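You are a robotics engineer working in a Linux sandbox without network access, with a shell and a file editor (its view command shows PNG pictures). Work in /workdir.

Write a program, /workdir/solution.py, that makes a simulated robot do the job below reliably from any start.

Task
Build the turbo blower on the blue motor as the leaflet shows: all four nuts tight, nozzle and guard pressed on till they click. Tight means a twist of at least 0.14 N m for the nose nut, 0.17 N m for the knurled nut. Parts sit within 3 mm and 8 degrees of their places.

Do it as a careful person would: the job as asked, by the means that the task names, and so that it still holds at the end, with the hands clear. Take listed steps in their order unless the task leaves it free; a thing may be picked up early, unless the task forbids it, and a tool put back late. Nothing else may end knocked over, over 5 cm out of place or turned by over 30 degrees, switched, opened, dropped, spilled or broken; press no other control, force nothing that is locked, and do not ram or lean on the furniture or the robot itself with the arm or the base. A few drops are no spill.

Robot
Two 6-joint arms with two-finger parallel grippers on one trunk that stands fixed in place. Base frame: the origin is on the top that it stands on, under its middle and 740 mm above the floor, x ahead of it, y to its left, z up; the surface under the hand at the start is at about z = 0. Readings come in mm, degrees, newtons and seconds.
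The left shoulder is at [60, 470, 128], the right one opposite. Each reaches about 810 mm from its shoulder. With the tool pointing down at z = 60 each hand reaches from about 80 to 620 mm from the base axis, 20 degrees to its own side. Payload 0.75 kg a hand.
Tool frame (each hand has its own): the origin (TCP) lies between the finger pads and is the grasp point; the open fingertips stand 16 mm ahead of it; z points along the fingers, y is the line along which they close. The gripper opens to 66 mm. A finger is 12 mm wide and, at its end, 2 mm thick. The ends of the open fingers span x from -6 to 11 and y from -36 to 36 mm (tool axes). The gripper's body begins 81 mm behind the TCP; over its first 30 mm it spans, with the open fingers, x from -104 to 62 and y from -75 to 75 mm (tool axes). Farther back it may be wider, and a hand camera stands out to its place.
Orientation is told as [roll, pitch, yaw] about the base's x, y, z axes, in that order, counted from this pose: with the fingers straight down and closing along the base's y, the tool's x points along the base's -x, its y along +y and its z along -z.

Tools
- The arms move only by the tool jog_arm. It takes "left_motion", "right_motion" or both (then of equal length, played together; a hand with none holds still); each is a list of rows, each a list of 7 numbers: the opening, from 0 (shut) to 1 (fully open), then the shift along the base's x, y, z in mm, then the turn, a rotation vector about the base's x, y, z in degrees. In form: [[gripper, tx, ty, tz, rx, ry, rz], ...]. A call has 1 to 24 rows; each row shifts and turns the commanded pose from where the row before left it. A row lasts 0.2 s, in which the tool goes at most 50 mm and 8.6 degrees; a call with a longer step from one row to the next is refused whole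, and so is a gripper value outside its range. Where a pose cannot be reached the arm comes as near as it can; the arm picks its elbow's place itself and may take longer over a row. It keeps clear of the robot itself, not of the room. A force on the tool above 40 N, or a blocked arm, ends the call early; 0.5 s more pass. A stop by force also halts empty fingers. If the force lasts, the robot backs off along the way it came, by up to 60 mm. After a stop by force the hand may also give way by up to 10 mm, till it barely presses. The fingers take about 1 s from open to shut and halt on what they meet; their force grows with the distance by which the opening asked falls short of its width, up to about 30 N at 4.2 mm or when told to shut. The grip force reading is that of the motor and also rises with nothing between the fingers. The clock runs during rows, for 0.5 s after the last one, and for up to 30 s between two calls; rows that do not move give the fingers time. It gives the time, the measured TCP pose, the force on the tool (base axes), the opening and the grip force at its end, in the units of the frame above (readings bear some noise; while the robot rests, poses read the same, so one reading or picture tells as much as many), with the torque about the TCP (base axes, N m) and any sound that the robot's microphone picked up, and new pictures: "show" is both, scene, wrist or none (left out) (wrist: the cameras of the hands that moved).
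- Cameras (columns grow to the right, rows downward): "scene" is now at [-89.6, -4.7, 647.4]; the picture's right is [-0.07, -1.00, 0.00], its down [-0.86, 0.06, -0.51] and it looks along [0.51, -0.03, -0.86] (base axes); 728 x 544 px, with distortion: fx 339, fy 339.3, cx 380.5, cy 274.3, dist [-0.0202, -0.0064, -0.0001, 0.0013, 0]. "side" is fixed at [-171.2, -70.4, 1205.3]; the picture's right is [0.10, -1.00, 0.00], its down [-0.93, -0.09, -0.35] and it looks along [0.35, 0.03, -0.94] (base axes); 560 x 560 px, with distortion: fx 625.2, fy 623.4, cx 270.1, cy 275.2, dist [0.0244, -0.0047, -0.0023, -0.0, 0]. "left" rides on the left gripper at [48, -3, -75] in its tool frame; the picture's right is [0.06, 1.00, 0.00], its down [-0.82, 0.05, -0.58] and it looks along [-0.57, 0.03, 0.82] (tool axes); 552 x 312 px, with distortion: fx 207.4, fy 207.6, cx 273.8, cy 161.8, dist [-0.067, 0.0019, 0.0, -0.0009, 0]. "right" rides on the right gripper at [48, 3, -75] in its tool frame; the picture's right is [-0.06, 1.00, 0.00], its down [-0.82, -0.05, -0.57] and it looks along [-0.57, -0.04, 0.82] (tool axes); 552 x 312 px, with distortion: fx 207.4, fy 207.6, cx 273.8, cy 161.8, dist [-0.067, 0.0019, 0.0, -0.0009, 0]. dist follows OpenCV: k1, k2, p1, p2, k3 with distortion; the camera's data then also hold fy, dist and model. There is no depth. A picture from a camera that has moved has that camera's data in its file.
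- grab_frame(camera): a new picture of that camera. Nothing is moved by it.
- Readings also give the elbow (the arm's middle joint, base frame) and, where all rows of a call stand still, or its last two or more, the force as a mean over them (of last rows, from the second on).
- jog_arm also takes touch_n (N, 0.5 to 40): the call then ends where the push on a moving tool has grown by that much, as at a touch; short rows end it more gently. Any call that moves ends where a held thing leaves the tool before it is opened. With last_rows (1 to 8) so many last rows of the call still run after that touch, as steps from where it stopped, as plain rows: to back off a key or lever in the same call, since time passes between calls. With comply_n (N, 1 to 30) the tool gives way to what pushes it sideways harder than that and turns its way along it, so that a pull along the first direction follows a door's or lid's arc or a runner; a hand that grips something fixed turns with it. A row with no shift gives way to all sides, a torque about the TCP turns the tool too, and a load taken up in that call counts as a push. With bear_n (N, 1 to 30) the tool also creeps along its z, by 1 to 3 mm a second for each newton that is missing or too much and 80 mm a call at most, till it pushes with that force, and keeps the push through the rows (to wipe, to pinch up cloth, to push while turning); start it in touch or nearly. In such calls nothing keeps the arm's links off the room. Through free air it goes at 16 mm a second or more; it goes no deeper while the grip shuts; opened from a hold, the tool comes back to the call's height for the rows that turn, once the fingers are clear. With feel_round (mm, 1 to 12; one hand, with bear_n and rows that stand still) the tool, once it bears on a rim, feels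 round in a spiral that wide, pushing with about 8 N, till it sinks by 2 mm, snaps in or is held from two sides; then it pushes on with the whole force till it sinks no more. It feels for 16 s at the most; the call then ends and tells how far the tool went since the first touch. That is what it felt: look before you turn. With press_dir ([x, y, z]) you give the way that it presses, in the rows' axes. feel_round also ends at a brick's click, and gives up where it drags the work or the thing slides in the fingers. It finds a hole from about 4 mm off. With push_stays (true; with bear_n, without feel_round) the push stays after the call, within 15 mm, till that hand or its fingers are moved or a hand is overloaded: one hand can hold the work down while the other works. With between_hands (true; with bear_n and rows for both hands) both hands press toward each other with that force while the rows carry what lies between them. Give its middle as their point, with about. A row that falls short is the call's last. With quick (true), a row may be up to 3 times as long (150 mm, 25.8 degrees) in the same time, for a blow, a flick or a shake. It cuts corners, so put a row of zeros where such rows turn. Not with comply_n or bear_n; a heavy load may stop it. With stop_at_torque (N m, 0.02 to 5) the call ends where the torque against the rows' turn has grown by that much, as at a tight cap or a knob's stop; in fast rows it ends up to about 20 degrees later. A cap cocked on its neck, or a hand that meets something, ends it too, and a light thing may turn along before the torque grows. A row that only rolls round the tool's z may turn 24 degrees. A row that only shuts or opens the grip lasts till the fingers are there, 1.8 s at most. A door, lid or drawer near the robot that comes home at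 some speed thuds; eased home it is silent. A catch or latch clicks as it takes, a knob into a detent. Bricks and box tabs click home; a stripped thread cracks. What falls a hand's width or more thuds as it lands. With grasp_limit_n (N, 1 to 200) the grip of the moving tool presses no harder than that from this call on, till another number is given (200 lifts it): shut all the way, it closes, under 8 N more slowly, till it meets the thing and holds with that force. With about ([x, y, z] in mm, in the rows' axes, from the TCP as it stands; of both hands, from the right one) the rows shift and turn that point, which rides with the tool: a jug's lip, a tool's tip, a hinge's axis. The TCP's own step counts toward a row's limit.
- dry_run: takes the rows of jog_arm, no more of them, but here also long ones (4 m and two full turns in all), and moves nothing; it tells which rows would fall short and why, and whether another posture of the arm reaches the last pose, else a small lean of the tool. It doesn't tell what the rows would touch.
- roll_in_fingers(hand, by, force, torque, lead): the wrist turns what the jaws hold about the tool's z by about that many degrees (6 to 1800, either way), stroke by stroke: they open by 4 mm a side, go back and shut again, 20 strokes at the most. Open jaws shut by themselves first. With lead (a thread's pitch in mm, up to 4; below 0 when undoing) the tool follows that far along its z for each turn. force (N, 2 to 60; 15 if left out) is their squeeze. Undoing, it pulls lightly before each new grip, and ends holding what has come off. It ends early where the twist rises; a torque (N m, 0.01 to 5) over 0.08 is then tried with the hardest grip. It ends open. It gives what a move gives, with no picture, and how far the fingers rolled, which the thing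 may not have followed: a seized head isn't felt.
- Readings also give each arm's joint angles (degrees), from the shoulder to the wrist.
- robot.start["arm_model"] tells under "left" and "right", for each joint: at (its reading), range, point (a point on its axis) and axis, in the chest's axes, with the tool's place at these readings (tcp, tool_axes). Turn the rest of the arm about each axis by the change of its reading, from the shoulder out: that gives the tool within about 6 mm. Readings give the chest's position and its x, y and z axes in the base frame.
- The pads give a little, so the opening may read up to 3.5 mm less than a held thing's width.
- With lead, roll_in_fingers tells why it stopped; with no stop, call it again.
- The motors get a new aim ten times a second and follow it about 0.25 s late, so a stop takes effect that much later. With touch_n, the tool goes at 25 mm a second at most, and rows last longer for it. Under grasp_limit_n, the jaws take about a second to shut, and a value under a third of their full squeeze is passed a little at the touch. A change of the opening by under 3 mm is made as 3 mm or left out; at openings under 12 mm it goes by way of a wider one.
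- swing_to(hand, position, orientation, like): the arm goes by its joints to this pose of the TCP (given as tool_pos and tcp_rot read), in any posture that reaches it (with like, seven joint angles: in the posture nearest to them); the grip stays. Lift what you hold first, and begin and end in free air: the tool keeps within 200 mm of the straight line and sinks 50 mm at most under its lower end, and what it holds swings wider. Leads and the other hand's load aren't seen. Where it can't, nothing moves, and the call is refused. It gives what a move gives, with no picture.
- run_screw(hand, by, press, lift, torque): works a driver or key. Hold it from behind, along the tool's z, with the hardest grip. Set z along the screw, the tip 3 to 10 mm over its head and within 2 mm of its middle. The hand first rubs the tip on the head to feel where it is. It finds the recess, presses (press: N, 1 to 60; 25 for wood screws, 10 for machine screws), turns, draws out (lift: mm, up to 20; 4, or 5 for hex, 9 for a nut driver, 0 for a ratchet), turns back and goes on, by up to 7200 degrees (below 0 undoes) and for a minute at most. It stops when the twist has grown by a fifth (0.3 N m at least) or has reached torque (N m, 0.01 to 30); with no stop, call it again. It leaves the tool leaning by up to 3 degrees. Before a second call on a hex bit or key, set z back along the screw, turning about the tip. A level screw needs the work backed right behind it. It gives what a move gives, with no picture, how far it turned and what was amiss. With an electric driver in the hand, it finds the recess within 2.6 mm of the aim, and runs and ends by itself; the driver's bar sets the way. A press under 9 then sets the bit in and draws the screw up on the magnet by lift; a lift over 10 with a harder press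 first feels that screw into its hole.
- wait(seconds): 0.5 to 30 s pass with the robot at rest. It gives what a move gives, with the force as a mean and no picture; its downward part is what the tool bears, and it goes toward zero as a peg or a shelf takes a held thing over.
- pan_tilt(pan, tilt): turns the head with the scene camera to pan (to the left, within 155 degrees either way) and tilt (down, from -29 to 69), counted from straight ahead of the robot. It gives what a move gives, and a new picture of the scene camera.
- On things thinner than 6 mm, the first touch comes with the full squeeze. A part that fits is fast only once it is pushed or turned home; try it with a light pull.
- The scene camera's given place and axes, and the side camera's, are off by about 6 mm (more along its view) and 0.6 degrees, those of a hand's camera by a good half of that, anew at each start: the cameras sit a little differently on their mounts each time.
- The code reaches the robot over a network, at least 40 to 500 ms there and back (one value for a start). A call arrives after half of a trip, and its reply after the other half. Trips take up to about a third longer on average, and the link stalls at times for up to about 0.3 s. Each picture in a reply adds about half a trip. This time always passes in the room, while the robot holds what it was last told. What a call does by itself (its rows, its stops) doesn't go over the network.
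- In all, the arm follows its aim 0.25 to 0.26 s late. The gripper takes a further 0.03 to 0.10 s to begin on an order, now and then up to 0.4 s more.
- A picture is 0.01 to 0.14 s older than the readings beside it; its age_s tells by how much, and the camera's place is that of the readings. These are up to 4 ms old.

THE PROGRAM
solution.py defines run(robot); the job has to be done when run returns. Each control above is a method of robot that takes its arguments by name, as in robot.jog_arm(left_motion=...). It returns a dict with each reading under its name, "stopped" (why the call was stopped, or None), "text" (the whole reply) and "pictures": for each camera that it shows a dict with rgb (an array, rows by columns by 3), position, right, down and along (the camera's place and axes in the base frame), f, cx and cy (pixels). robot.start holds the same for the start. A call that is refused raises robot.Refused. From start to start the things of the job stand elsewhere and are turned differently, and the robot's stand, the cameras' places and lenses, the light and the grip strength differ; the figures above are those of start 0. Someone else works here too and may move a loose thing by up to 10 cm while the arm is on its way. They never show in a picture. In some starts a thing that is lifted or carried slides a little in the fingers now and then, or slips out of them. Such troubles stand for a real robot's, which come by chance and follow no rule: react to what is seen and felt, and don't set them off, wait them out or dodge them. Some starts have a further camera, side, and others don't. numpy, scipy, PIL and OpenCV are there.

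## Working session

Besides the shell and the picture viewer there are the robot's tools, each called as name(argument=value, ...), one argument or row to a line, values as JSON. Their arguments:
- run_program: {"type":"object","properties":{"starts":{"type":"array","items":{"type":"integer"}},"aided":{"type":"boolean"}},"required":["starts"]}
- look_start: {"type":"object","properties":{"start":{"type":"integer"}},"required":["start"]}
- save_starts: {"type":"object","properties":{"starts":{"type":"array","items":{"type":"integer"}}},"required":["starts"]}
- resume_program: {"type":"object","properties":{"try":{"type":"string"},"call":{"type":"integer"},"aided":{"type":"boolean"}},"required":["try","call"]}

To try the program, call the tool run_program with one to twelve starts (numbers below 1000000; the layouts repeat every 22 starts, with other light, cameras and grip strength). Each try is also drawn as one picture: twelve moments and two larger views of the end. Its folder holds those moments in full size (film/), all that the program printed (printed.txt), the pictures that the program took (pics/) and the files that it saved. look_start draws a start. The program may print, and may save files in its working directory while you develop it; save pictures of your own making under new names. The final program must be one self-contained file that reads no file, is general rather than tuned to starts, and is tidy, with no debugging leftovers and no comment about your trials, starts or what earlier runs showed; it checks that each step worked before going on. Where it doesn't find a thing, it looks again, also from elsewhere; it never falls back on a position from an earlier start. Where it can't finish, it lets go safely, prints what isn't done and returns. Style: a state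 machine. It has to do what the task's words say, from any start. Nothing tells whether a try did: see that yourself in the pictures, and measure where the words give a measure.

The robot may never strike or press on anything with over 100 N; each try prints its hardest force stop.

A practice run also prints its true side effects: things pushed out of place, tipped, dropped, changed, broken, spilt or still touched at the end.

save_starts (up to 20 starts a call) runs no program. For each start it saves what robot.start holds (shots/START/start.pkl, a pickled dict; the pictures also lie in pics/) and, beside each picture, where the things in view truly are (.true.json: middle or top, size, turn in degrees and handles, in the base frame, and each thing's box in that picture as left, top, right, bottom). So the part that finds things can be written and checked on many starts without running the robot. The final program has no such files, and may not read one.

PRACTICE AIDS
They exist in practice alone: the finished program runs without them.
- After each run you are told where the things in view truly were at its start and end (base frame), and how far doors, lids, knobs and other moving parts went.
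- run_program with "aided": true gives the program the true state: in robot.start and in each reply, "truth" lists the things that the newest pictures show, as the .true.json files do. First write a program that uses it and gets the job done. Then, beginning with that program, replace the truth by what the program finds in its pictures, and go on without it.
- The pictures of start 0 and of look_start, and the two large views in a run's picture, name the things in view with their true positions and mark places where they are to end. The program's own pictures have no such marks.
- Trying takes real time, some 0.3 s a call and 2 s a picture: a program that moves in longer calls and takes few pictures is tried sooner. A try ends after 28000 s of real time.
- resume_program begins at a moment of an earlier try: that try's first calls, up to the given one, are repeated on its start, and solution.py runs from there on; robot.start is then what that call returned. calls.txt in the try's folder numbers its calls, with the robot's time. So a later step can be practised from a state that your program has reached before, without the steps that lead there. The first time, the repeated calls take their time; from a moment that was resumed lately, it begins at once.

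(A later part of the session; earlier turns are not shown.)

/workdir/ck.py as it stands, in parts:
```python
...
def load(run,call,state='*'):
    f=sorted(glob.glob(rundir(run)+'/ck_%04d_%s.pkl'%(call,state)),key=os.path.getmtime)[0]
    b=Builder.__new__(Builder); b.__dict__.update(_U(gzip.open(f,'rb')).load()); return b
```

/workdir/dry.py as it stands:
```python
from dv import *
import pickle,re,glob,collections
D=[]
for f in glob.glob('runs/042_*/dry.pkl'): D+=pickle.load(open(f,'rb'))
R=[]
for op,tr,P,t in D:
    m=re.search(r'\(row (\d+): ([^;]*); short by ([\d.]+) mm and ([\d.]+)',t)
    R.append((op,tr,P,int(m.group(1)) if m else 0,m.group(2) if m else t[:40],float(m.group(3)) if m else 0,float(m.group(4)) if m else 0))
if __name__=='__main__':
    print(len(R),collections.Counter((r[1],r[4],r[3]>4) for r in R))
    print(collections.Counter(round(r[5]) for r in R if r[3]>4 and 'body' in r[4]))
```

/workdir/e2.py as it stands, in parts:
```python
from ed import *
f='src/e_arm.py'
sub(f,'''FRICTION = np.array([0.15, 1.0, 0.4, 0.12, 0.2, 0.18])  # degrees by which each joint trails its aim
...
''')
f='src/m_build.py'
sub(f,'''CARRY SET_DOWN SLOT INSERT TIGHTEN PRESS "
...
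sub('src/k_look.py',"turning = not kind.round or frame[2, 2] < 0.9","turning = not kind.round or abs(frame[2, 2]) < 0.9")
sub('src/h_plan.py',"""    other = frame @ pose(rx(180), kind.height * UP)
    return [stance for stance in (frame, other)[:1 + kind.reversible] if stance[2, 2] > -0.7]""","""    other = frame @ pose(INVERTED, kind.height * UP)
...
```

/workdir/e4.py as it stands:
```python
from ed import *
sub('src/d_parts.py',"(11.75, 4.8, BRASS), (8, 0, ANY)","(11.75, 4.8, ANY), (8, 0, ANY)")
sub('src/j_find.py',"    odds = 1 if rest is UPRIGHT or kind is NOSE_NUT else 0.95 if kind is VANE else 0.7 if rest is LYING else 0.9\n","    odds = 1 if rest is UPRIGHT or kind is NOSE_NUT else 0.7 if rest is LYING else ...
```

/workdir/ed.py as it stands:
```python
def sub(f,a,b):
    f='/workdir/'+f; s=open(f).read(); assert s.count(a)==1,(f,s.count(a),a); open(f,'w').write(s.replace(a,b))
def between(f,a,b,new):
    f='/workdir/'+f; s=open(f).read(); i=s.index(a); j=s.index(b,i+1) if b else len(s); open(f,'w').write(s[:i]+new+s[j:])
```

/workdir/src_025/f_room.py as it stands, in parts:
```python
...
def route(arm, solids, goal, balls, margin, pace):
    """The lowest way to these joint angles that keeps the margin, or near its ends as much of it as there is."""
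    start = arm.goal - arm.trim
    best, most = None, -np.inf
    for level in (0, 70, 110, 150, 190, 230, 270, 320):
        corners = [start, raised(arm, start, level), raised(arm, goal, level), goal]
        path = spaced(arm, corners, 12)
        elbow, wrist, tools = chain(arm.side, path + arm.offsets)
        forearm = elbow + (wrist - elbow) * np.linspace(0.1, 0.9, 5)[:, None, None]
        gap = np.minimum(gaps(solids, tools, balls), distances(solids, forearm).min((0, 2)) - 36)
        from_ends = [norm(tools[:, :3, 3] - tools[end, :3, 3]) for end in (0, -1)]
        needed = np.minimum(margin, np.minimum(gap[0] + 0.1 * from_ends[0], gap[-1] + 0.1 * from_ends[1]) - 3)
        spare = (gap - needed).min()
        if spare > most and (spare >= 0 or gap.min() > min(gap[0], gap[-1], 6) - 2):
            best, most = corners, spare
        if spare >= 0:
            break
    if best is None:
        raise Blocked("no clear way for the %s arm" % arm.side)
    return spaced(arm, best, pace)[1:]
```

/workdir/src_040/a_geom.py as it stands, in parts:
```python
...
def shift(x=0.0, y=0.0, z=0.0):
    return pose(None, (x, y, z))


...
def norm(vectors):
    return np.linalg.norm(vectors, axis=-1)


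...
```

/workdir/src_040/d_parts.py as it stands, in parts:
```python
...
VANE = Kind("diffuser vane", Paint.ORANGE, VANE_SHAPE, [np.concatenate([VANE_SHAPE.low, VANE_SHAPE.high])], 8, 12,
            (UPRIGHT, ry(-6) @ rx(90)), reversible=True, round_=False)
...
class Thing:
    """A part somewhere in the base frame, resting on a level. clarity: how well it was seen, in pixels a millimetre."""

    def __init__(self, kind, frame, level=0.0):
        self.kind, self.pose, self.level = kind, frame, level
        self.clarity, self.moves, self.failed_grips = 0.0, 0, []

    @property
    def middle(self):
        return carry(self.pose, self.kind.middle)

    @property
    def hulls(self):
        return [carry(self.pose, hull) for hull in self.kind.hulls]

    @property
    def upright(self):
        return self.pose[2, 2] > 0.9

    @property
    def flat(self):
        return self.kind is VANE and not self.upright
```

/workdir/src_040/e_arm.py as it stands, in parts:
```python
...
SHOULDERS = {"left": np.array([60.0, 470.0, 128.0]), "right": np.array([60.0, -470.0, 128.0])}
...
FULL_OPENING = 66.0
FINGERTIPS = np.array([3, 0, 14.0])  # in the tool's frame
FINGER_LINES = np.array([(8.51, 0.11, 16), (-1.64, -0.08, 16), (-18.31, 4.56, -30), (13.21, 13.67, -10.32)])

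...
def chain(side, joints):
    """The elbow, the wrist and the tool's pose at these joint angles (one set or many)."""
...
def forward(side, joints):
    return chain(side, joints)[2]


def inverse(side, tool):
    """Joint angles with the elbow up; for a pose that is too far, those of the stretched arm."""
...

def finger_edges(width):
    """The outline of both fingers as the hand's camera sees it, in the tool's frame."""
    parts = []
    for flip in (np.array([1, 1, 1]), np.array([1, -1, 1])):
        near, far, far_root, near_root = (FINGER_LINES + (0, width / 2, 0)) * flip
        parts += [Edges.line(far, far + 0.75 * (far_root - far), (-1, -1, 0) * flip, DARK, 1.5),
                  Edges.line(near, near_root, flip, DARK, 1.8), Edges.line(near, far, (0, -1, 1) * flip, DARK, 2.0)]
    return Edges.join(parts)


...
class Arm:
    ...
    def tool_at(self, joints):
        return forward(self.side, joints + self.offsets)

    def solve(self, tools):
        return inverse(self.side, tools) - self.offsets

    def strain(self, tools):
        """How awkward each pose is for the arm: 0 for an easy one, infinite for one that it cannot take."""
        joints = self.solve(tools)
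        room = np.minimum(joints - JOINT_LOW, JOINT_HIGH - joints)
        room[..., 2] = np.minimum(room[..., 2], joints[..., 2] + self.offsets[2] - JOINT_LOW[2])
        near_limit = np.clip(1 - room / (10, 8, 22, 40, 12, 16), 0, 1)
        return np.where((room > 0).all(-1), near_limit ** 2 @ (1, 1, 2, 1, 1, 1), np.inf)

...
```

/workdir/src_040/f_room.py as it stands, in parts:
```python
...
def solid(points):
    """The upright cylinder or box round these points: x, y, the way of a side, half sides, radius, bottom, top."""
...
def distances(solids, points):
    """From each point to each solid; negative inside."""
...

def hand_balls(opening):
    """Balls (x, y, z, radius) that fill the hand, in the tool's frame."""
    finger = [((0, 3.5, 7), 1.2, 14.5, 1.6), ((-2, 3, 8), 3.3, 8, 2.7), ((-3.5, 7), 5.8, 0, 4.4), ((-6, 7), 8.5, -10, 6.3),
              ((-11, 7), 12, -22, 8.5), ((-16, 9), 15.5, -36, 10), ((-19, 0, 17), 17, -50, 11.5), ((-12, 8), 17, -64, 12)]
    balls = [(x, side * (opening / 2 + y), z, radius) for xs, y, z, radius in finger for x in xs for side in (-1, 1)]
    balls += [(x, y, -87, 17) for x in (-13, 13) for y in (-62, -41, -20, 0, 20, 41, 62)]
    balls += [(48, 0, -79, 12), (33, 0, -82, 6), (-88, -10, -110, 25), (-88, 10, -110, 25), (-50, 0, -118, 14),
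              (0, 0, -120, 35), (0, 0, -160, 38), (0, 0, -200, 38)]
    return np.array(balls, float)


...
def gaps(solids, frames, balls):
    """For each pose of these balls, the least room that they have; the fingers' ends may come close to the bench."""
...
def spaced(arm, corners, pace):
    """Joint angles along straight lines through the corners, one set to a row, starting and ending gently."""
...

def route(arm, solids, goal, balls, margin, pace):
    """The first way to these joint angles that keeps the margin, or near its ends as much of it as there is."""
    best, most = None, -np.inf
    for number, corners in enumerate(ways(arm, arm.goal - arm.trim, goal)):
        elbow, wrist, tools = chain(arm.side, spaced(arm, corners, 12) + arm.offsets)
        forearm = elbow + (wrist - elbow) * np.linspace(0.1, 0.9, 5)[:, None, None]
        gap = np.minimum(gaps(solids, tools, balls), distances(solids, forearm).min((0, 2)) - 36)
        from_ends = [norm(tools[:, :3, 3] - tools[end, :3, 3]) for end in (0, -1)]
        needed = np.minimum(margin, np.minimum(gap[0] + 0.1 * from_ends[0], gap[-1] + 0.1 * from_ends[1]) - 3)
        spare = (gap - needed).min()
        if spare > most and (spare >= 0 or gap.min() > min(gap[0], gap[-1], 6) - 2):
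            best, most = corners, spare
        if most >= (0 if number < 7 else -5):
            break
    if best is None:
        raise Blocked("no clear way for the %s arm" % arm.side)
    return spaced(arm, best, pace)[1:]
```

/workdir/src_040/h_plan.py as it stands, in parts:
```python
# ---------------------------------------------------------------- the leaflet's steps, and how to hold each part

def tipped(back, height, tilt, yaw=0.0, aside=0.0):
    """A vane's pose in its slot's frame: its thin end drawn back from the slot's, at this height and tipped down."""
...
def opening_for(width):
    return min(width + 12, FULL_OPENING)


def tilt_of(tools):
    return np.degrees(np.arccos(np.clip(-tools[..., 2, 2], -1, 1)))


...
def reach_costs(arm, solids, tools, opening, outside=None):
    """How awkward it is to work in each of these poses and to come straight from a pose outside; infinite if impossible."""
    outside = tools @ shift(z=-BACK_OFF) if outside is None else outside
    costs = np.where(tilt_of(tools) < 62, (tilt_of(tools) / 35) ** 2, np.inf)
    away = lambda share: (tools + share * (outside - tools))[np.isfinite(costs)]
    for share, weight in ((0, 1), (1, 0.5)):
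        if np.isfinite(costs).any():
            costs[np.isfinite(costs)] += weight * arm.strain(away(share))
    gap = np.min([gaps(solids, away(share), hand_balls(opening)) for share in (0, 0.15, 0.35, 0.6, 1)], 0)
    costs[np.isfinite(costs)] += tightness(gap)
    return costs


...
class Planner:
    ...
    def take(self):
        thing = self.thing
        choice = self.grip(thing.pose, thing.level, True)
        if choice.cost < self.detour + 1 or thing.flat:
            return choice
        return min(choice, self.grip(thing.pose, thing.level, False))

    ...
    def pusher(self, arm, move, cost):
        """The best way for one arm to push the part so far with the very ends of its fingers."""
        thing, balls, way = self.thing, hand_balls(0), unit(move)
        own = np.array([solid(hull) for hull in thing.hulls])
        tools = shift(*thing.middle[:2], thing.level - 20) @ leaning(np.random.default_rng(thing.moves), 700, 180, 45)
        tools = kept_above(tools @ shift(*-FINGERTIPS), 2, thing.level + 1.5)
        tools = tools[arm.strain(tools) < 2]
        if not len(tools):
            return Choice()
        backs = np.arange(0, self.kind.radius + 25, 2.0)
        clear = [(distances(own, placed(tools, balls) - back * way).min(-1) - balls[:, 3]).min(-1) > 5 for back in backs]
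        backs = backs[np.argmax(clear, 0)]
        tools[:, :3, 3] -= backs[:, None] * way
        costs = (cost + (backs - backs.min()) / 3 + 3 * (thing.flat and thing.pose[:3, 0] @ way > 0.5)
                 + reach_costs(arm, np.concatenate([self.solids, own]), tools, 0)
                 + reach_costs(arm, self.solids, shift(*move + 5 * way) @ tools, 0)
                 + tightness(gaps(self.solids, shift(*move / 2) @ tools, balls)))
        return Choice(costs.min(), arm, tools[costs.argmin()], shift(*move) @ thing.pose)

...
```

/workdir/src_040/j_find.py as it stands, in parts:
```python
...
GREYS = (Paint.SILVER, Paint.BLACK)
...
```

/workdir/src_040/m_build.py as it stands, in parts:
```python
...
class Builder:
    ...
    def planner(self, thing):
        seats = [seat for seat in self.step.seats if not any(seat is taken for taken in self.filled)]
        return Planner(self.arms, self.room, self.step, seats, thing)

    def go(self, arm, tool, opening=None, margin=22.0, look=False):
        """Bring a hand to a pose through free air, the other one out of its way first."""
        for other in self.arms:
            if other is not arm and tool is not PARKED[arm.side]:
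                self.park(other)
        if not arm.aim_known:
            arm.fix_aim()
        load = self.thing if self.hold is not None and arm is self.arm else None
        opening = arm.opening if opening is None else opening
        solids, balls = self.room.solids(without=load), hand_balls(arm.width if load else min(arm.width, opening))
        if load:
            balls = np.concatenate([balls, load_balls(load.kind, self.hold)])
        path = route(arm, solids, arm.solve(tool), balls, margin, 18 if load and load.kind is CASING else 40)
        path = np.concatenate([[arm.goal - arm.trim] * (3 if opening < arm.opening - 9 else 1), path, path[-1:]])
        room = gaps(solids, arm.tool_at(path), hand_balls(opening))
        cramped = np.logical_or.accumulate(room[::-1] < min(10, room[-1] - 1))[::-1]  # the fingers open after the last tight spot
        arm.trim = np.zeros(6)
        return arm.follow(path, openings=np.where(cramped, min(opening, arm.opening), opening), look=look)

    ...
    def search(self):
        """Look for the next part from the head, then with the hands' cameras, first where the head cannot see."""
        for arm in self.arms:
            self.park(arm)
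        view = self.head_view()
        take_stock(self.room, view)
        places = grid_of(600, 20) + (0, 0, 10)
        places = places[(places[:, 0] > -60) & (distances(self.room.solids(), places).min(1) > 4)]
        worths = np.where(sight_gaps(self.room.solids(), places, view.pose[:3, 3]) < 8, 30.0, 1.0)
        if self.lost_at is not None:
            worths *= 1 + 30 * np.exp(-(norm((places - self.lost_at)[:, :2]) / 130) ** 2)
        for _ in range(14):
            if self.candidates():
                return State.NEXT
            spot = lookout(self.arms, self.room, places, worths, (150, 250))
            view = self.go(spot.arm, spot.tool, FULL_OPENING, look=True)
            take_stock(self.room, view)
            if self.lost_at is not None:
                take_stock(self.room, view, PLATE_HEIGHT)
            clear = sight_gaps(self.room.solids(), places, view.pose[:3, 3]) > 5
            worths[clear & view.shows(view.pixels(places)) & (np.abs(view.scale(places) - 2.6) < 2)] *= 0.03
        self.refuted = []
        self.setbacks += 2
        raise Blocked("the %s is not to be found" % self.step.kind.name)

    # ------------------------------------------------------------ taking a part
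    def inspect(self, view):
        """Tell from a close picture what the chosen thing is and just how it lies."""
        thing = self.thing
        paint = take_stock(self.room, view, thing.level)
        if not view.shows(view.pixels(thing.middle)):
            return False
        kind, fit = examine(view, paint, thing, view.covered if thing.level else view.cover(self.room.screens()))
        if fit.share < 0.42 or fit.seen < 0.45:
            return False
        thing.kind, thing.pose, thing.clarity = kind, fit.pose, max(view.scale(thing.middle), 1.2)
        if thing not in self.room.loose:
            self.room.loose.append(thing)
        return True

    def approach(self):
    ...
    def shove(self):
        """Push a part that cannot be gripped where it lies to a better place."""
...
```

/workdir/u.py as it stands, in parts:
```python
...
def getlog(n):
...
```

```bash
cd /workdir && cat src/j_find.py src/k_look.py; grep -n 'stock' runs/040_start21/trace.txt | cut -c1-420 | head -30
```

```text
# ---------------------------------------------------------------- finding the loose parts by their paint and outline

LIKENESS = {  # for a part of each paint, how much a pixel of each paint speaks for it
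    Paint.SILVER: (-0.7, -0.12, 1, 0.6, -0.5, -0.3, -0.2, -0.5),
    Paint.BLACK: (-0.8, -0.12, 0.1, 1, -0.5, -0.5, -0.5, -0.5),
    Paint.RED: (-1, -0.12, -0.2, -0.2, 1, 0.3, -0.5, -0.5),
    Paint.ORANGE: (-1, -0.12, -0.2, 0.1, 0.3, 1, 0.3, -0.5),
    Paint.BRASS: (-1, -0.12, 0.5, 0.3, -0.5, 0.1, 1, 0.5),
    Paint.YELLOW: (-0.3, -0.12, -0.3, 0, -0.5, 0.2, 0.7, 1)}
GREYS = (Paint.SILVER, Paint.BLACK)
BORDER = 5


def silhouette(view, kind, frame):
    """How much of each pixel a part covers, in a piece of the picture with a border; and that piece's first pixel."""
    mirrors_the_bench = kind is SLEEVE and frame[2, 2] > 0.9
    outlines = [view.pixels(carry(frame, hull)) for hull in ([drum(7.6, 14, 14.6)] if mirrors_the_bench else kind.hulls)]
    corner = np.floor(np.concatenate(outlines).min(0)).astype(int) - BORDER
    size = np.ceil(np.concatenate(outlines).max(0)).astype(int) - corner + BORDER + 1
    fine = np.zeros(3 * size[::-1], np.float32)
    for outline in outlines:
        cv2.fillConvexPoly(fine, cv2.convexHull(np.rint(3 * (outline - corner) + 1).astype(np.int32)), 1)
    return cv2.resize(fine, tuple(size), interpolation=cv2.INTER_AREA), corner


def window(paint, corner, shape):
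    """A piece of a picture's paints; what lies outside the picture is hidden."""
    return cv2.warpAffine(paint, np.array([[1.0, 0, -corner[0]], [0, 1, -corner[1]]]), tuple(map(int, shape[::-1])),
                          flags=cv2.INTER_NEAREST, borderValue=int(Paint.HIDDEN))


def best_cover(view, paint, kind, frame, reach):
    """Shift a part by up to so many pixels till it best covers its own paint: the score and the pose."""
    mask, corner = silhouette(view, kind, frame)
    evidence = np.float32(LIKENESS[kind.paint])[window(paint, corner - reach, np.add(mask.shape, 2 * reach))]
    sums = cv2.matchTemplate(evidence, mask, cv2.TM_CCORR)
    offset = np.argwhere(sums >= sums.max() - 0.01)
    offset = offset[len(offset) // 2][::-1] - reach
    middle = carry(frame, kind.middle)
    return sums.max(), shift(*view.on_level(view.pixels(middle) + offset, middle[2])[0] - middle) @ frame


def covers(view, paint, kind, rest, pixel, reach, level):
    """A part that rests in one way near a pixel, at all its turns: scores and poses, the best first."""
    spot = view.on_level(pixel, level + carry(kind.resting(rest), kind.middle)[2])[0]
    yaws = range(0, 360, 360 if kind.round and rest is not LYING else 15)
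    odds = 1 if rest is UPRIGHT or kind is NOSE_NUT else 0.95 if rest is not LYING or view.scale(spot) > 1.3 else 0.7
    guesses = [best_cover(view, paint, kind, shift(z=level) @ kind.resting(rz(yaw) @ rest, *spot[:2]), reach) for yaw in yaws]
    guesses = [best_cover(view, paint, kind, frame, 4) for _, frame in sorted(guesses, key=lambda guess: -guess[0])[:6]]
    return sorted([(odds * score, frame) for score, frame in guesses], key=lambda guess: -guess[0])


def best_part(view, paint, kinds, blob, level):
    """The part that best explains a blob of pixels."""
    centre, half = blob.mean(0), np.ptp(blob, axis=0).max() / 2
    best, most = None, 0
    for kind, rest in [(kind, rest) for kind in kinds for rest in kind.rests[:2]]:
        size = kind.radius * view.scale(view.on_level(centre, level + kind.height / 2)[0])
        if 0.06 * size ** 2 < len(blob) < 25 * size ** 2 and size < 260:
            reach = int(np.clip(half - size, 0, 90) + 0.8 * size + 2)
            score, frame = covers(view, paint, kind, rest, centre, reach, level)[0]
            if score > most:
                best, most = Thing(kind, frame, level), score
    return best


class Looks:
    """What a picture has of a thing: the share of it in sight, how well its paint fills that, the share of bare bench
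    in it and around it, and the contrast there."""

    def __init__(self, view, paint, thing):
        mask, corner = silhouette(view, thing.kind, thing.pose)
        piece = window(paint, corner, mask.shape)
        near, far = (cv2.dilate(mask, np.ones((2 * by + 1,) * 2)) > 0.5 * mask.max() for by in (1, BORDER - 1))
        seen = mask * (piece != Paint.HIDDEN)
        self.shown = seen.sum() / mask.sum()
        self.fill = (np.take(LIKENESS[thing.kind.paint], piece) * seen).sum() / (seen.sum() + 1e-6)
        self.bare = mask[piece == Paint.BENCH].sum() / mask.sum()
        self.apart = np.mean(piece[far & ~near] == Paint.BENCH)
        light = window(view.colour[..., 1], corner, mask.shape)[near & (piece != Paint.HIDDEN)]
        self.contrast = np.ptp(np.log(np.percentile(light, (4, 96)) + 0.03)) if light.size else 0.0
        if thing.kind.paint in GREYS:
            self.credible = self.shown > 0.55 and self.apart > 0.55 and self.fill > 0.35 and self.contrast > 0.4
            self.credible &= np.mean(piece[mask > 0.5] >= Paint.RED) < 0.15
        else:
            self.credible = self.shown > 0.25 and self.apart > 0.2 and self.fill > 0.55


def sight_parts(view, paint, level=0.0):
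    """The parts that rest on a level, from a picture's paints in which all that is not loose is hidden."""
    paint, blobs, things = paint.copy(), [], []
    for own in LIKENESS:
        count, labels, stats, centres = cv2.connectedComponentsWithStats((paint == own).astype(np.uint8))
        scales = view.scale(view.on_level(centres, level + 10))
        blobs += [(area, own, np.argwhere(labels == i)[:, ::-1]) for i, area in enumerate(stats[:, 4] / scales ** 2)
                  if i and stats[i, 4] > 5 and 35 < area < 40000 and scales[i] > 0.3]
    for _, own, blob in sorted(blobs, key=lambda entry: (entry[1] in GREYS and entry[0] < 900, -entry[0])):
        kinds = [kind for kind in KINDS if LIKENESS[kind.paint][own] >= 0.5 or {own, kind.paint} == set(GREYS)]
        least = max(5, 0.15 * len(blob))
        while len(blob := blob[paint[blob[:, 1], blob[:, 0]] == own]) > least:
            thing = best_part(view, paint, kinds, blob, level)
            looks = thing and Looks(view, paint, thing)
            if not thing or not looks.credible:
                break
            thing.clarity = view.scale(thing.middle) * looks.shown ** 2
            things.append(thing)
            paint[view.cover(thing.hulls, 2, onto=0 * view.covered) > 0] = Paint.HIDDEN
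    return things


def find_white(view, paint, length, depth, open_behind):
    """A white strip that lies roughly along y with the bench around it, or with none behind it: a score and its pose."""
    step, rim = 2.5, 16
    places = np.stack(np.meshgrid(np.arange(150, 720, step), np.arange(-400, 700, step), 6.0, indexing="ij"), -1)[:, :, 0]
    laid = cv2.remap(paint, view.pixels(places).astype(np.float32), None, cv2.INTER_NEAREST, borderValue=int(Paint.HIDDEN))
    rows, columns = int(0.3 * length / step), int((length / 2 + 2 * rim) / step)
    evidence = np.pad(np.float32((-1, 0, 1, 0, 0, 0, 0, 0))[laid], [(rows, rows), (columns, columns)])
    local = step * np.moveaxis(np.mgrid[-rows:rows + 1, -columns:columns + 1], 0, -1)
    finds = []
    for yaw in np.arange(-24.0, 25):
        x, y = np.moveaxis(local @ rz(yaw)[:2, :2], -1, 0)
        inside = (np.abs(x) < depth / 2) & (np.abs(y) < length / 2)
        near = (x > -depth / 2 - rim) & (x < depth / 2 + rim * (not open_behind)) & (np.abs(y) < length / 2 + rim)
        sums = cv2.matchTemplate(evidence, np.float32(2 * inside - 1) * near, cv2.TM_CCORR) / near.sum()
        finds.append((sums.max(), pose(rz(yaw), places[np.unravel_index(sums.argmax(), sums.shape)] * (1, 1, 0))))
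    return max(finds, key=lambda find: find[0])


def doubt_of(thing):
    """How many mm off a thing's place may be."""
    return 7 + min(3 / (thing.clarity + 1e-6), 12) + 0.1 * thing.kind.radius


def bench_paints(room, view):
    """A picture's paints with all hidden that cannot be a loose part on the bench."""
    paint = paints(view.colour)
    rows, columns = paint.shape
    x, y, _ = view.on_level(np.mgrid[2:columns:4, 2:rows:4].T.reshape(-1, 2), 15).T
    beyond = ((x < -72) | (x > 680) | (np.abs(y) > 640)).reshape(len(range(2, rows, 4)), -1)
    hidden = cv2.resize(beyond.astype(np.uint8), (columns, rows), interpolation=cv2.INTER_NEAREST) | view.covered
    hidden = view.cover(room.screens(), 2, onto=hidden)
    behind = view.cover(room.fixtures(), 2, onto=hidden)
    paint[(hidden > 0) | ((behind > 0) & (paint < Paint.RED))] = Paint.HIDDEN
    return paint


def plate_paints(room, view):
    """The same for the motor's plate, whose grey counts as the ground."""
    paint = paints(view.colour)
    paint[paint < Paint.RED] = Paint.BENCH
    over = view.cover([carry(room.motor, drum(PLATE_RADIUS - 2, 0, 12))], 0, onto=0 * view.covered)
    paint[(over == 0) | (view.cover([hull for thing in room.built for hull in thing.hulls], 4) > 0)] = Paint.HIDDEN
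    return paint


def level_paints(room, view, level):
    return plate_paints(room, view) if level else bench_paints(room, view)


def furnish(room, view):
    """Find the leaflet and the rack in a picture from the head."""
    paint = paints(view.colour)
    paint[view.cover(ROBOT_HULLS + [carry(room.motor, hull) for hull in MOTOR_HULLS + SPIKE_HULLS], 1) > 0] = Paint.HIDDEN
    leaflet_score, strip = find_white(view, paint, 420, 30, True)
    room.leaflet = strip @ shift(-12)
    paint[view.cover([carry(room.leaflet, LEAFLET_HULL)], 2) > 0] = Paint.HIDDEN
    rack_score, room.rack = find_white(view, paint, 250, 50, False)
    return min(leaflet_score, rack_score) > 0.55


def renew(view, paint, old, new):
    """Take over a new sighting of a known part, but keep the way it lies unless the picture speaks against that."""
    score, frame = best_cover(view, paint, old.kind, old.pose, int((doubt_of(old) + doubt_of(new)) * view.scale(old.middle)))
    same = new.kind is old.kind and score > 0.97 * best_cover(view, paint, new.kind, new.pose, 1)[0]
    old.kind, old.pose, old.clarity = new.kind, frame if same else new.pose, new.clarity


def vanished(view, paint, thing):
    scale = view.scale(thing.middle)
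    if not (0.35 < scale < 4 and view.shows(view.pixels(thing.middle))):
        return False
    ghost = Thing(thing.kind, best_cover(view, paint, thing.kind, thing.pose, int(doubt_of(thing) * scale))[1])
    return Looks(view, paint, ghost).bare > (0.35 if thing.kind is CASING else 0.8)


def take_stock(room, view, level=0.0):
    """Bring the list of the loose parts on a level up to date from a picture; return its paints."""
    paint = level_paints(room, view, level)
    unmatched, fresh = [thing for thing in room.loose if thing.level == level], []
    for new in sorted(sight_parts(view, paint, level), key=lambda thing: -thing.kind.radius):
        alike = [old for old in unmatched if old.kind.paint is new.kind.paint and abs(old.kind.radius - new.kind.radius) < 3]
        old = min(alike, key=lambda old: norm(old.middle - new.middle), default=None)
        if old and norm(old.middle - new.middle) < max(doubt_of(old) + doubt_of(new), 1.4 * new.kind.radius):
            unmatched.remove(old)
            if new.clarity > 0.8 * old.clarity or norm(old.middle - new.middle) > doubt_of(new):
                renew(view, paint, old, new)
        elif new.clarity > 0.05:
            fresh.append(new)
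    room.loose = [thing for thing in room.loose if thing not in unmatched or not vanished(view, paint, thing)]
    for new in fresh:
        larger = [hull for old in room.loose if old.kind.radius > new.kind.radius + 3 and
                  (LIKENESS[old.kind.paint][new.kind.paint] >= 0.5 or {old.kind.paint, new.kind.paint} <= set(GREYS))
                  for hull in old.hulls]
        twin = any(old.kind.paint is new.kind.paint and norm(old.middle - new.middle) < 14 for old in room.loose)
        if not twin and view.shows(view.pixels(new.middle), view.cover(larger, int(8 * view.scale(new.middle)), 0 * view.covered)):
            room.loose.append(new)
    return paint


def lookout(arms, room, points, worths, reaches, without=None, side=np.zeros(3)):
    """The arm and the tool's pose from which a hand's camera sees the most of these points, by their worth,
    and sees them from the given side or its opposite."""
    points = points[np.random.default_rng(0).choice(len(points), 100, p=worths / worths.sum())]
    solids, choices = room.solids(without), [Choice()]
    for arm in arms:
        tools = looking_at(arm, room.solids(), np.tile(points, (20, 1)), reaches, 1.5, 28)[:160]
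        if len(tools):
            cameras, lens = tools @ arm.mount, arm.first_view
            local = placed(np.linalg.inv(cameras), points)
            seen = lens.shows(lens.lens(local)) & (local[..., 2] > 40) & (norm(local) < 1.3 * reaches[1])
            seen = seen * np.clip(sight_gaps(solids, points, cameras[:, None, :3, 3]) / 6, 0, 1)
            aslant = np.minimum(np.abs(unit(cameras[:, :3, 3] - points.mean(0)) @ side), 0.62)
            costs = (arm.strain(tools) / 20 + (tilt_of(tools) / 200) ** 2 + remoteness(tools, arm.tool) / 4000
                     - seen.mean(1) - aslant)
            choices.append(Choice(costs.min(), arm, tools[costs.argmin()]))
    if min(choices).arm is None:
        raise Blocked("no hand can look there")
    return min(choices)
# ---------------------------------------------------------------- a close look at one part

def turned_onto_lugs(view, kind, frame, covered):
    """The casing's pose turned about its axis till it meets the holes in its lugs, if they show; any other part's as it is."""
    if kind is not CASING:
        return frame
    edges = kind.shape.edges(carry(inv(frame), view.pose[:3, 3]))
    holes = edges[(norm(edges.points[:, :2]) > 71) & (edges.cue == DARK)]
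    frames = frame @ np.array([pose(rz(yaw)) for yaw in np.arange(-25, 25.1, 0.5)])
    scores = edge_scores(view, holes, frames, covered)
    return frames[scores.argmax()] if scores.max() > 0.48 else frame


def sharpen(view, kind, frame, doubt, covered=None):
    """Fit a part that rests on a level, within so many mm of a guess."""
    turning = not kind.round or abs(frame[2, 2]) < 0.9
    middle = shift(*carry(frame, kind.middle))
    starts = []
    for yaw in (-12, -6, 0, 6, 12) if turning else (0,):
        turned = middle @ pose(rz(yaw)) @ inv(middle) @ frame
        edges = kind.shape.edges(carry(inv(turned), view.pose[:3, 3]))
        frames = shifted(turned, grid_of(doubt, 1.0))
        scores = edge_scores(view, edges[::len(edges.points) // 70 + 1], frames, covered)
        starts.append((scores.max(), frames[scores.argmax()]))
    start = max(starts, key=lambda entry: entry[0])[1]
    spread = spread_about(shift(*carry(start, kind.middle)), start, (2, 2, 0.8, 0.3, 0.3, 6 if turning else 0.01))
    fit = fit_shape(view, kind.shape, start, spread, (4, 3, 2, 1.5, 1.5), covered)
    start = turned_onto_lugs(view, kind, fit.pose, covered)
    return fit if start is fit.pose else fit_shape(view, kind.shape, start, spread, (2, 1.5, 1.5), covered)


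def examine(view, paint, thing, covered):
    """Of all that a thing may be, and all the ways it may lie, the kind and the fit that a close picture bears out best."""
    pixel, reach = view.pixels(thing.middle), int(doubt_of(thing) * view.scale(thing.middle))
    score, frame = best_cover(view, paint, thing.kind, thing.pose, reach)
    guesses = [(score * (1 if thing.kind is VANE else 1.08), thing.kind, frame)]
    for kind in (BEARING, KNURLED_NUT) if thing.kind.paint is Paint.BRASS else (thing.kind,):
        for rest in kind.rests:
            score, frame = covers(view, paint, kind, rest, pixel, reach, thing.level)[0]
            guesses.append((score, kind, frame))
            if kind is VANE:
                middle = shift(*carry(frame, kind.middle))
                score, frame = best_cover(view, paint, kind, middle @ pose(rz(180)) @ inv(middle) @ frame, 6)
                guesses.append((score, kind, frame))
    most = max(score for score, _, _ in guesses)
    fits = [(score / most if most > 9 else 0, kind, sharpen(view, kind, frame, 3, covered)) for score, kind, frame in guesses]
    return max(fits, key=lambda entry: entry[0] + entry[2].share)[1:]


def fit_displaced(view, shape, guess, axes, tight, loose, covered):
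    """Fit a part that should be within the tight deviations (along and about these axes) but may be within the loose."""
    spread = spread_about(axes, guess, tight)
    near = fit_shape(view, shape, guess, spread, (5, 4, 3, 2, 1.5, 1.5), covered)
    spread = spread_about(axes, guess, loose)
    steps = np.random.default_rng(0).uniform(-1.6, 1.6, (1500, 6)) * loose
    frames = np.tile(np.eye(4), (len(steps), 1, 1))
    frames[:, :3, :3], frames[:, :3, 3] = Rotation.from_rotvec(steps[:, 3:], degrees=True).as_matrix(), steps[:, :3]
    frames = axes @ frames @ inv(axes) @ guess
    edges = shape.edges(carry(inv(guess), view.pose[:3, 3]))
    scores = edge_scores(view, edges[::len(edges.points) // 70 + 1], frames, covered)
    far = max((fit_shape(view, shape, guess, spread, (5, 4, 3, 2, 1.5, 1.5), covered, start)
               for start in (near.pose, *frames[np.argsort(-scores)[:2]])), key=lambda fit: fit.share)
    best = far if near.share < 0.45 and far.share > near.share + 0.2 else near
    best.both = near, far
    return best


def in_hand(view, kind, hold):
    """Fit a part that the fingers hold; they hide nothing of what lies between them."""
    guess = view.tool @ hold
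    covered = view.covered & ~view.cover([carry(guess, kind.hulls[0])], 3, onto=0 * view.covered)
    for _ in range(2):
        fit = fit_displaced(view, kind.shape, guess, view.tool @ shift(3, 0, 14), np.array([1, 0.5, 0.5, 0.7, 0.7, 2]),
                            np.array([3, 0.6, 3.5, 1.2, 8, 3]), covered)
        guess = turned_onto_lugs(view, kind, fit.pose, covered)
        if remoteness(guess, fit.pose) < 1.2:
            break
    return fit


def on_motor(view, kind, seat):
    """Fit a part that was left in its seat, where one end of a vane may have stayed up."""
    if kind is not VANE:
        return fit_displaced(view, Seated(kind.shape, {BEARING: 14, SLEEVE: 8}.get(kind, 0)), seat, seat,
                             np.array([0.6, 0.6, 0.5, 0.6, 0.6, 1]), np.array([0.7, 0.7, 5, 1, 1, 1]), view.covered)
    middle = seat @ shift(*kind.middle)
    spread = spread_about(middle, seat, (1.5, 0.7, 2, 1.5, 8, 1.5))
    starts = [middle @ pose(ry(tilt), rise * UP) @ shift(*-kind.middle)
              for tilt, rise in ((0, 0), (8, 2), (-8, 2), (16, 4), (-16, 4), (0, SLOT_DEPTH))]
    fits = [fit_shape(view, SEATED_VANE_SHAPE, seat, spread, (4, 3, 2, 1.5, 1.5), start=start) for start in starts]
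    return max(fits, key=lambda fit: fit.share + 0.1 * (fit is fits[0]))
4:   stock pics/006_scene.png +casing[ 397 -128] +impeller[147 102] +guard[ 206 -323] +nozzle[ 323 -406] +collar[191 504] +vane[307 335] +vane[513  49] +vane[235 258] +vane[476 519] +vane[432 283] +vane[445 180] +vane[291 416] +nut[ 362 -324] +nut[197  -7] +nut[ 455 -275] +nut~[273 224] +sleeve[484 246]
30:   stock pics/050_scene.png +casing[ 390 -137] +impeller[140  92] +guard[ 198 -334] +nozzle[ 316 -416] +vane[301 326] +vane[507  39] +vane[469 511] +vane[228 249] +vane[425 273] +vane[442 170] +vane[284 406] +nut[ 356 -334] +nut[190 -17] +nut[ 449 -285] +nut~[266 215] +sleeve[477 236]
31:   stock pics/009_left.png +collar[187 498] +bearing[449  92]
32:   stock pics/046_right.png +impeller[188 481]
87:   stock pics/089_left.png +sleeve~[518   7]
125:   stock pics/134_right.png +nut[184  30]
147:   stock pics/157_scene.png -nut[184  30]
171:   stock pics/186_right.png +sleeve[ 376 -202]
```

```bash
cd /workdir && cat ed.py && python - <<'E'
from ed import *
sub('src/e_arm.py','''FINGER_LINES = ''','''BASE_MIDDLE = np.array([7.5, 0, -80])  # from the shoulder; the robot keeps points of the hand (x, y, z) so far from it:
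KEPT_OFF = np.array([(1, -1, 7, 117.5), (-2, 1, -37, 134), (-3, 0, -67, 147.5),  # these part with the fingers
                     (-4, 72, -128, 132), (71, 4, -134, 114), (-106, 27, -150, 120)])
FINGER_LINES = ''')
sub('src/e_arm.py','''def finger_edges(width):''','''def base_gap(side, joints, opening):
    """How much nearer to the arm's own base the robot would let the hand come."""
    tool = forward(side, joints)
    middle = np.einsum("...ji,...j->...i", tool[..., :3, :3], SHOULDERS[side] + BASE_MIDDLE - tool[..., :3, 3])
    middle[..., 1] = np.abs(middle[..., 1])
    points = KEPT_OFF[:, :3] + np.outer((1, 1, 1, 0, 0, 0), (0, opening / 2, 0))
    return (norm(middle[..., None, :] - points) - KEPT_OFF[:, 3]).min(-1)


def finger_edges(width):''')
sub('src/e_arm.py','''    def strain(self, tools):''','''    def strain(self, tools, opening=FULL_OPENING):''')
sub('src/e_arm.py','''        near_limit = np.clip(1 - room / (10, 8, 22, 40, 12, 16), 0, 1)
        return np.where((room > 0).all(-1), near_limit ** 2 @ (1, 1, 2, 1, 1, 1), np.inf)''','''        room = np.concatenate([room, base_gap(self.side, joints, opening)[..., None]], -1)
        near_limit = np.clip(1 - room / (10, 8, 22, 40, 12, 16, 20), 0, 1)
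        return np.where((room > 0).all(-1), near_limit ** 2 @ (1, 1, 2, 1, 1, 1, 8), np.inf)''')
sub('src/h_plan.py','weight * arm.strain(away(share))','weight * arm.strain(away(share), opening)')
sub('src/h_plan.py','tools = tools[arm.strain(tools) < 2]','tools = tools[arm.strain(tools, 0) < 4]')
sub('src/f_room.py','''def route(arm, solids, goal, balls, margin, pace):''','''def route(arm, solids, goal, balls, opening, margin, pace):''')
sub('src/f_room.py','''        elbow, wrist, tools = chain(arm.side, spaced(arm, corners, 12) + arm.offsets)''','''        path = spaced(arm, corners, 12)
        elbow, wrist, tools = chain(arm.side, path + arm.offsets)''')
sub('src/f_room.py','''        gap = np.minimum(gaps(solids, tools, balls), distances(solids, forearm).min((0, 2)) - 36)''','''        gap = np.min([gaps(solids, tools, balls), distances(solids, forearm).min((0, 2)) - 42,
                      base_gap(arm.side, path, opening)], 0)''')
sub('src/m_build.py','''        solids, balls = self.room.solids(without=load), hand_balls(arm.width if load else min(arm.width, opening))
''','''        width = arm.width if load else min(arm.width, opening)
        solids, balls = self.room.solids(without=load), hand_balls(width)
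''')
sub('src/m_build.py','balls, margin, 18 if','balls, width, margin, 18 if')
sub('src/m_build.py','''        room = gaps(solids, arm.tool_at(path), hand_balls(opening))
''','''        room = np.minimum(gaps(solids, arm.tool_at(path), hand_balls(opening)), base_gap(arm.side, path, opening))
''')
# phantoms
sub('src/d_parts.py','''    @property
    def flat(self):
        return self.kind is VANE and not self.upright
''','''    @property
    def flat(self):
        return self.kind is VANE and not self.upright

    def clashes(self, other):
        """Whether the two would fill the same place, so that only one of them can be real."""
        inner = sum(min(thing.kind.width, 2 * thing.kind.radius) if thing.kind is VANE else 2 * thing.kind.radius
                    for thing in (self, other)) / 2
        return self.level == other.level and norm((self.middle - other.middle)[:2]) < 0.6 * inner
''')
E
grep -n "strain(" src/*.py | cut -c1-170; sed -n 1,60p src/g_cal.py
```

```text
def sub(f,a,b):
    f='/workdir/'+f; s=open(f).read(); assert s.count(a)==1,(f,s.count(a),a); open(f,'w').write(s.replace(a,b))
def between(f,a,b,new):
    f='/workdir/'+f; s=open(f).read(); i=s.index(a); j=s.index(b,i+1) if b else len(s); open(f,'w').write(s[:i]+new+s[j:])
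src/e_arm.py:132:    def strain(self, tools, opening=FULL_OPENING):
src/g_cal.py:59:    tools = tools[arm.strain(tools) < strain]
src/h_plan.py:101:            costs[np.isfinite(costs)] += weight * arm.strain(away(share), opening)
src/h_plan.py:138:        costs = (arm.strain(tools) + arm.strain(shift(z=20) @ tools) / 4 + remoteness(tools, arm.tool) / 1000
src/h_plan.py:221:        tools = tools[arm.strain(tools, 0) < 4]
src/j_find.py:223:            costs = (arm.strain(tools) / 20 + (tilt_of(tools) / 200) ** 2 + remoteness(tools, arm.tool) / 4000
# ---------------------------------------------------------------- finding the motor, and the arms' errors by it

def grid_of(half, step):
    marks = np.arange(-(half // step), half // step + 1) * step
    return np.stack([*np.meshgrid(marks, marks), np.zeros((len(marks),) * 2)], -1).reshape(-1, 3)


def shifted(frame, offsets):
    frames = np.repeat(frame[None], len(offsets), 0)
    frames[:, :3, 3] += offsets
    return frames


def find_plate(view, guess, half, depths=(0,)):
    """The motor's slotted plate within so many mm of a guess: first its rim, then its slots, then both together."""
    frames = shifted(guess, np.concatenate([grid_of(half, 3) + depth * UP for depth in depths]))
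    scores = edge_scores(view, Edges.circle(PLATE_RADIUS, 0, GREY, 14), frames)
    best = Fit(guess)
    for _ in range(4):
        rim = frames[scores.argmax()]
        scores[norm(frames[:, :3, 3] - rim[:3, 3]) < 9] = -1
        turned = np.concatenate([shifted(rim @ pose(rz(yaw)), grid_of(6, 2)) for yaw in range(-24, 25, 2)])
        start = turned[edge_scores(view, SLOT_EDGES[::3], turned).argmax()]
        fit = fit_shape(view, PLATE, start, PLATE_SPREAD, (6, 6, 5, 4, 3, 2, 1.5, 1.5))
        best = max(best, fit, key=lambda f: f.share)
        if best.share > 0.85:
            break
    return best


PLATE_SPREAD = np.array([8, 8, 12, 4, 4, 4])
MOUNT_SPREAD = np.array([3, 3, 3, 0.4, 0.4, 0.4])
ARM_SPREAD = np.r_[np.full(6, 2.0), MOUNT_SPREAD]


def weighting(information, spread, floor):
    """The matrix that scales a pose's error by how well a fit has told it."""
    covariance = np.linalg.inv(information + 0.01 * np.eye(6)) * np.outer(spread, spread) + np.diag(np.square(floor))
    return np.linalg.cholesky(np.linalg.inv(covariance)).T


def leaning(random, count, yaw, lean):
    """So many chance poses of the tool, turned and leaning from straight down by up to these angles."""
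    yaw, pitch, roll = random.uniform(-1, 1, (3, count)) * np.reshape((yaw, 1.4 * lean, lean), (3, 1))
    tools = np.tile(np.eye(4), (count, 1, 1))
    tools[:, :3, :3] = about(2, yaw) @ about(1, pitch) @ about(0, roll) @ DOWN
    return tools


def looking_at(arm, solids, targets, reaches, strain, room):
    """Easy poses of the tool, with so much room round the hand, in each of which its camera has a target in sight."""
    random, size = np.random.default_rng(0), len(targets)
    yaw, pitch, roll = random.uniform((-150, -50, -35), (150, 65, 35), (size, 3)).T
    tools = np.tile(np.eye(4), (size, 1, 1))
    tools[:, :3, :3] = about(2, yaw) @ about(1, pitch) @ about(0, roll) @ DOWN
    sight = np.c_[random.uniform((-0.7, -0.45), (0.7, -0.2), (size, 2)), np.ones(size)]
    spot = carry(arm.mount, unit(sight) * random.uniform(*reaches, (size, 1)))
    tools[:, :3, 3] = targets - np.einsum("nij,nj->ni", tools[:, :3, :3], spot)
    tools = tools[arm.strain(tools) < strain]
    return tools[gaps(solids, tools, hand_balls(FULL_OPENING)) > room]
```

```bash
cd /workdir && python - <<'E'
from ed import *
between('src/d_parts.py','''
    def clashes(self, other):''','''

# ---------------------------------------------------------------- the leaflet''','')
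sub('src/f_room.py','''def hand_balls(opening):''','''def clash(thing, other):
    """Whether two things would fill the same place, so that only one of them can be real."""
    return any(distances(np.array([solid(hull) for hull in a.hulls]), b.middle).min() < 0
               for a, b in ((thing, other), (other, thing)))


def hand_balls(opening):''')
sub('src/j_find.py','''        twin = any(old.kind.paint is new.kind.paint and norm(old.middle - new.middle) < 14 for old in room.loose)
''','''        twin = any((old.kind.paint is new.kind.paint and norm(old.middle - new.middle) < 14)
                   or (old.clarity > new.clarity and clash(old, new)) for old in room.loose)
''')
sub('src/m_build.py','''        if thing not in self.room.loose:
            self.room.loose.append(thing)
        return True
''','''        self.room.loose = [other for other in self.room.loose if other is not thing and not clash(thing, other)] + [thing]
        return True
''')
sub('src/m_build.py','''        self.refuted = []
        self.setbacks += 2
''','''        self.refuted = []
        self.room.loose = [thing for thing in self.room.loose if thing.kind.paint not in GREYS]  # one may be mistaken for it
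        self.setbacks += 2
''')
E
sed -n 128,134p src/d_parts.py; cat > t1.py <<'E'
from ck import *
b=load('40_21',63,'SHOVE'); th=b.thing
b.room.loose=[o for o in b.room.loose if o is th or not clash(th,o)]
def show(b,th):
    c=b.planner(th).take()
    if c.arm: j=c.arm.solve(c.tool); print('%.1f'%c.cost,c.arm.side,c.tool[:3,3],j,'tilt %.0f'%tilt_of(c.tool),[round(float(base_gap(c.arm.side,c.arm.solve(c.tool@shift(z=-d)),opening_for(c.width)))) for d in (0,20,55)],c.arm.offsets)
    else: print('none')
    c=b.planner(th).shove(); print('shove',c.cost)
show(b,th)
b=load('40_18',271,'APPROACH'); show(b,b.thing)
b=load('40_18',281,'SHOVE'); b.thing.failed_grips=[]; show(b,b.thing)
from dry2 import B
e=np.array([base_gap('left',inverse('left',T),op) for op,tr,T in B if not tr]); print(np.percentile(e,[1,5,50,95,99]))
for r in ('40_18','40_19','33_7','33_8'):
  for e in getlog(r):
    if 'r' in e and 'out of reach' in e['r']['text']:
        s='left' if 'left_motion' in e['kw'] else 'right'; q=np.delete(e['r'][s+'_joint angles'],2); print(round(float(base_gap(s,q,e['r'][s+'_gripper_width']))),end=' ')
E
python t1.py
```

```text
Traceback (most recent call last):
  File "<stdin>", line 2, in <module>
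  File "/workdir/ed.py", line 4, in between
    f='/workdir/'+f; s=open(f).read(); i=s.index(a); j=s.index(b,i+1) if b else len(s); open(f,'w').write(s[:i]+new+s[j:])
                                                       ~~~~~~~^^^^^^^
ValueError: substring not found
Traceback (most recent call last):
  File "/workdir/t1.py", line 3, in <module>
    b.room.loose=[o for o in b.room.loose if o is th or not clash(th,o)]
                                                            ^^^^^
NameError: name 'clash' is not defined. Did you mean: 'hash'?
```

```bash
cd /workdir && python - <<'E'
from ed import *
between('src/d_parts.py','''
    def clashes(self, other):''',None,'')
sub('src/f_room.py','''def hand_balls(opening):''','''def clash(thing, other):
    """Whether two things would fill the same place, so that only one of them can be real."""
    return any(distances(np.array([solid(hull) for hull in a.hulls]), b.middle).min() < 0
               for a, b in ((thing, other), (other, thing)))


def hand_balls(opening):''')
sub('src/j_find.py','''        twin = any(old.kind.paint is new.kind.paint and norm(old.middle - new.middle) < 14 for old in room.loose)
''','''        twin = any((old.kind.paint is new.kind.paint and norm(old.middle - new.middle) < 14)
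                   or (old.clarity > new.clarity and clash(old, new)) for old in room.loose)
''')
sub('src/m_build.py','''        if thing not in self.room.loose:
            self.room.loose.append(thing)
        return True
''','''        self.room.loose = [other for other in self.room.loose if other is not thing and not clash(thing, other)] + [thing]
        return True
''')
sub('src/m_build.py','''        self.refuted = []
        self.setbacks += 2
''','''        self.refuted = []
        self.room.loose = [thing for thing in self.room.loose if thing.kind.paint not in GREYS]  # one may be mistaken for it
        self.setbacks += 2
''')
E
tail -5 src/d_parts.py; python t1.py
```

```text
        return self.pose[2, 2] > 0.9

    @property
    def flat(self):
        return self.kind is VANE and not self.upright
4.4 left [194.8 496.4  19.5] [-12.9  -1.7 143.6   1.2  67.9   4.7] tilt 30 [12, 18, 35] [ 0.2  0.4 -0.1  0.1 -0.1 -3.3]
shove 10.511216108526446
7.7 left [167.9 383.7  23.5] [ 42.6  -2.4 143.3  -4.2  69.3  -4.5] tilt 30 [11, 19, 37] [-1.1  0.4 -0.1  2.1 -0.4  1.9]
shove 5.37442081396866
7.1 left [164.8 383.7  23.5] [ 51.5  -3.4 144.7 -10.1  68.6 -12.8] tilt 30 [8, 15, 32] [-1.1  0.4 -0.1  2.1 -0.4  1.9]
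shove 5.829724916117685
[-12.  -9.  -0.   9.  14.]
9 9 9 7 7 10 11 10 1 11 12 9 15 
```

```bash
cd /workdir && cat > dry6.py <<'E'
from dry2 import *
from scipy.optimize import least_squares as LS
np.set_printoptions(precision=1)
base=[b for b in B if not b[1]]
T=np.array([b[2] for b in base]); ops=np.array([b[0] for b in base])
rel=T[:,:3,3]-S*(1,1,0)
def parts(p,nb):
    Bd=p[:4*nb].reshape(-1,4); Bd=np.r_[Bd,Bd*(1,-1,1,1)]
    H=p[4*nb:].reshape(-1,4); H=np.r_[H,H*(1,-1,1,1)]; nh=len(H)//2
    P=H[None,:,:3]+np.array([0,.5,0])*ops[:,None,None]*np.r_[np.arange(nh)<3,-1.*(np.arange(nh)<3)][None,:,None]
    W=np.einsum('nij,nkj->nki',T[:,:3,:3],P)+rel[:,None]
    return norm(W[:,:,None]-Bd[None,None,:,:3])-H[None,:,None,3]-Bd[None,None,:,3]
H0=np.array([(1,0,7,17),(-2,1,-37,34),(-3,0,-67,47),(-4,60,-100,25),(60,4,-100,14),(-90,15,-125,20)]).ravel()
for B0 in ([(30,30,45,75),(-30,30,45,75)],[(50,35,30,55),(0,60,30,55),(0,0,60,80)],[(40,40,40,65),(-40,40,40,65),(0,0,70,70)]):
    nb=len(B0); p0=np.r_[np.ravel(B0),H0]
    f=lambda p:np.r_[parts(p,nb).min((1,2)),0.03*(p-p0)]
    r=LS(f,p0,loss='soft_l1',f_scale=2,max_nfev=60); E=parts(r.x,nb); e=E.min((1,2))
    print(np.c_[r.x[:4*nb].reshape(-1,4),np.bincount(E.min(1).argmin(1)%nb,minlength=nb)]); print(np.c_[r.x[4*nb:].reshape(-1,4),np.bincount(E.min(2).argmin(1)%6,minlength=6)]); print(np.percentile(e,[0,1,5,25,50,75,95,99,100]))
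E
python dry6.py
```

```text
[[ 38.9  24.9  56.9  65.1 817. ]
 [-16.2  45.6  63.4  59.  133. ]]
[[   3.    -0.1    5.5   16.8  337. ]
 [  -2.1    1.8  -34.7   31.   189. ]
 [  -1.     2.4  -61.2   40.9  248. ]
 [  -3.6   67.5 -112.3   30.1  117. ]
 [  66.5   -0.3 -110.9   11.4   21. ]
 [-111.9   32.9 -113.6    0.7   38. ]]
[-21.5 -10.7  -6.3  -2.3  -0.    2.1   6.1  11.5  20. ]
[[ 40.3  26.2  57.8  59.6 802. ]
 [-17.2  59.2  70.7  41.   77. ]
 [-10.1  39.2  60.5  58.5  71. ]]
[[   2.8   -0.1    3.7   21.6  400. ]
 [ -18.2   18.4  -39.2   18.1  167. ]
 [  21.8   21.5  -44.6   15.9  186. ]
 [  -4.1   68.7 -113.4   33.4  126. ]
 [  60.     0.  -114.6   22.1   26. ]
 [-106.    25.7 -116.7   12.8   45. ]]
[-21.4 -10.3  -5.   -1.7   0.    1.8   5.3  11.7  20.2]
[[ 40.1  25.7  56.8  62.9 793. ]
 [-16.1  42.9  62.2  60.8 141. ]
 [-19.   -0.   87.1  65.8  16. ]]
[[   2.9   -0.1    5.4   17.9  348. ]
 [  -1.9    2.5  -35.4   31.8  183. ]
 [   0.1    4.7  -59.9   39.7  226. ]
 [  -3.8   66.4 -111.2   31.4  124. ]
 [  68.1    1.2 -108.3    9.8   22. ]
 [-104.1   19.5 -121.4   15.9   47. ]]
[-21.2 -11.3  -6.3  -2.2   0.    2.1   5.8  11.2  20.7]
```

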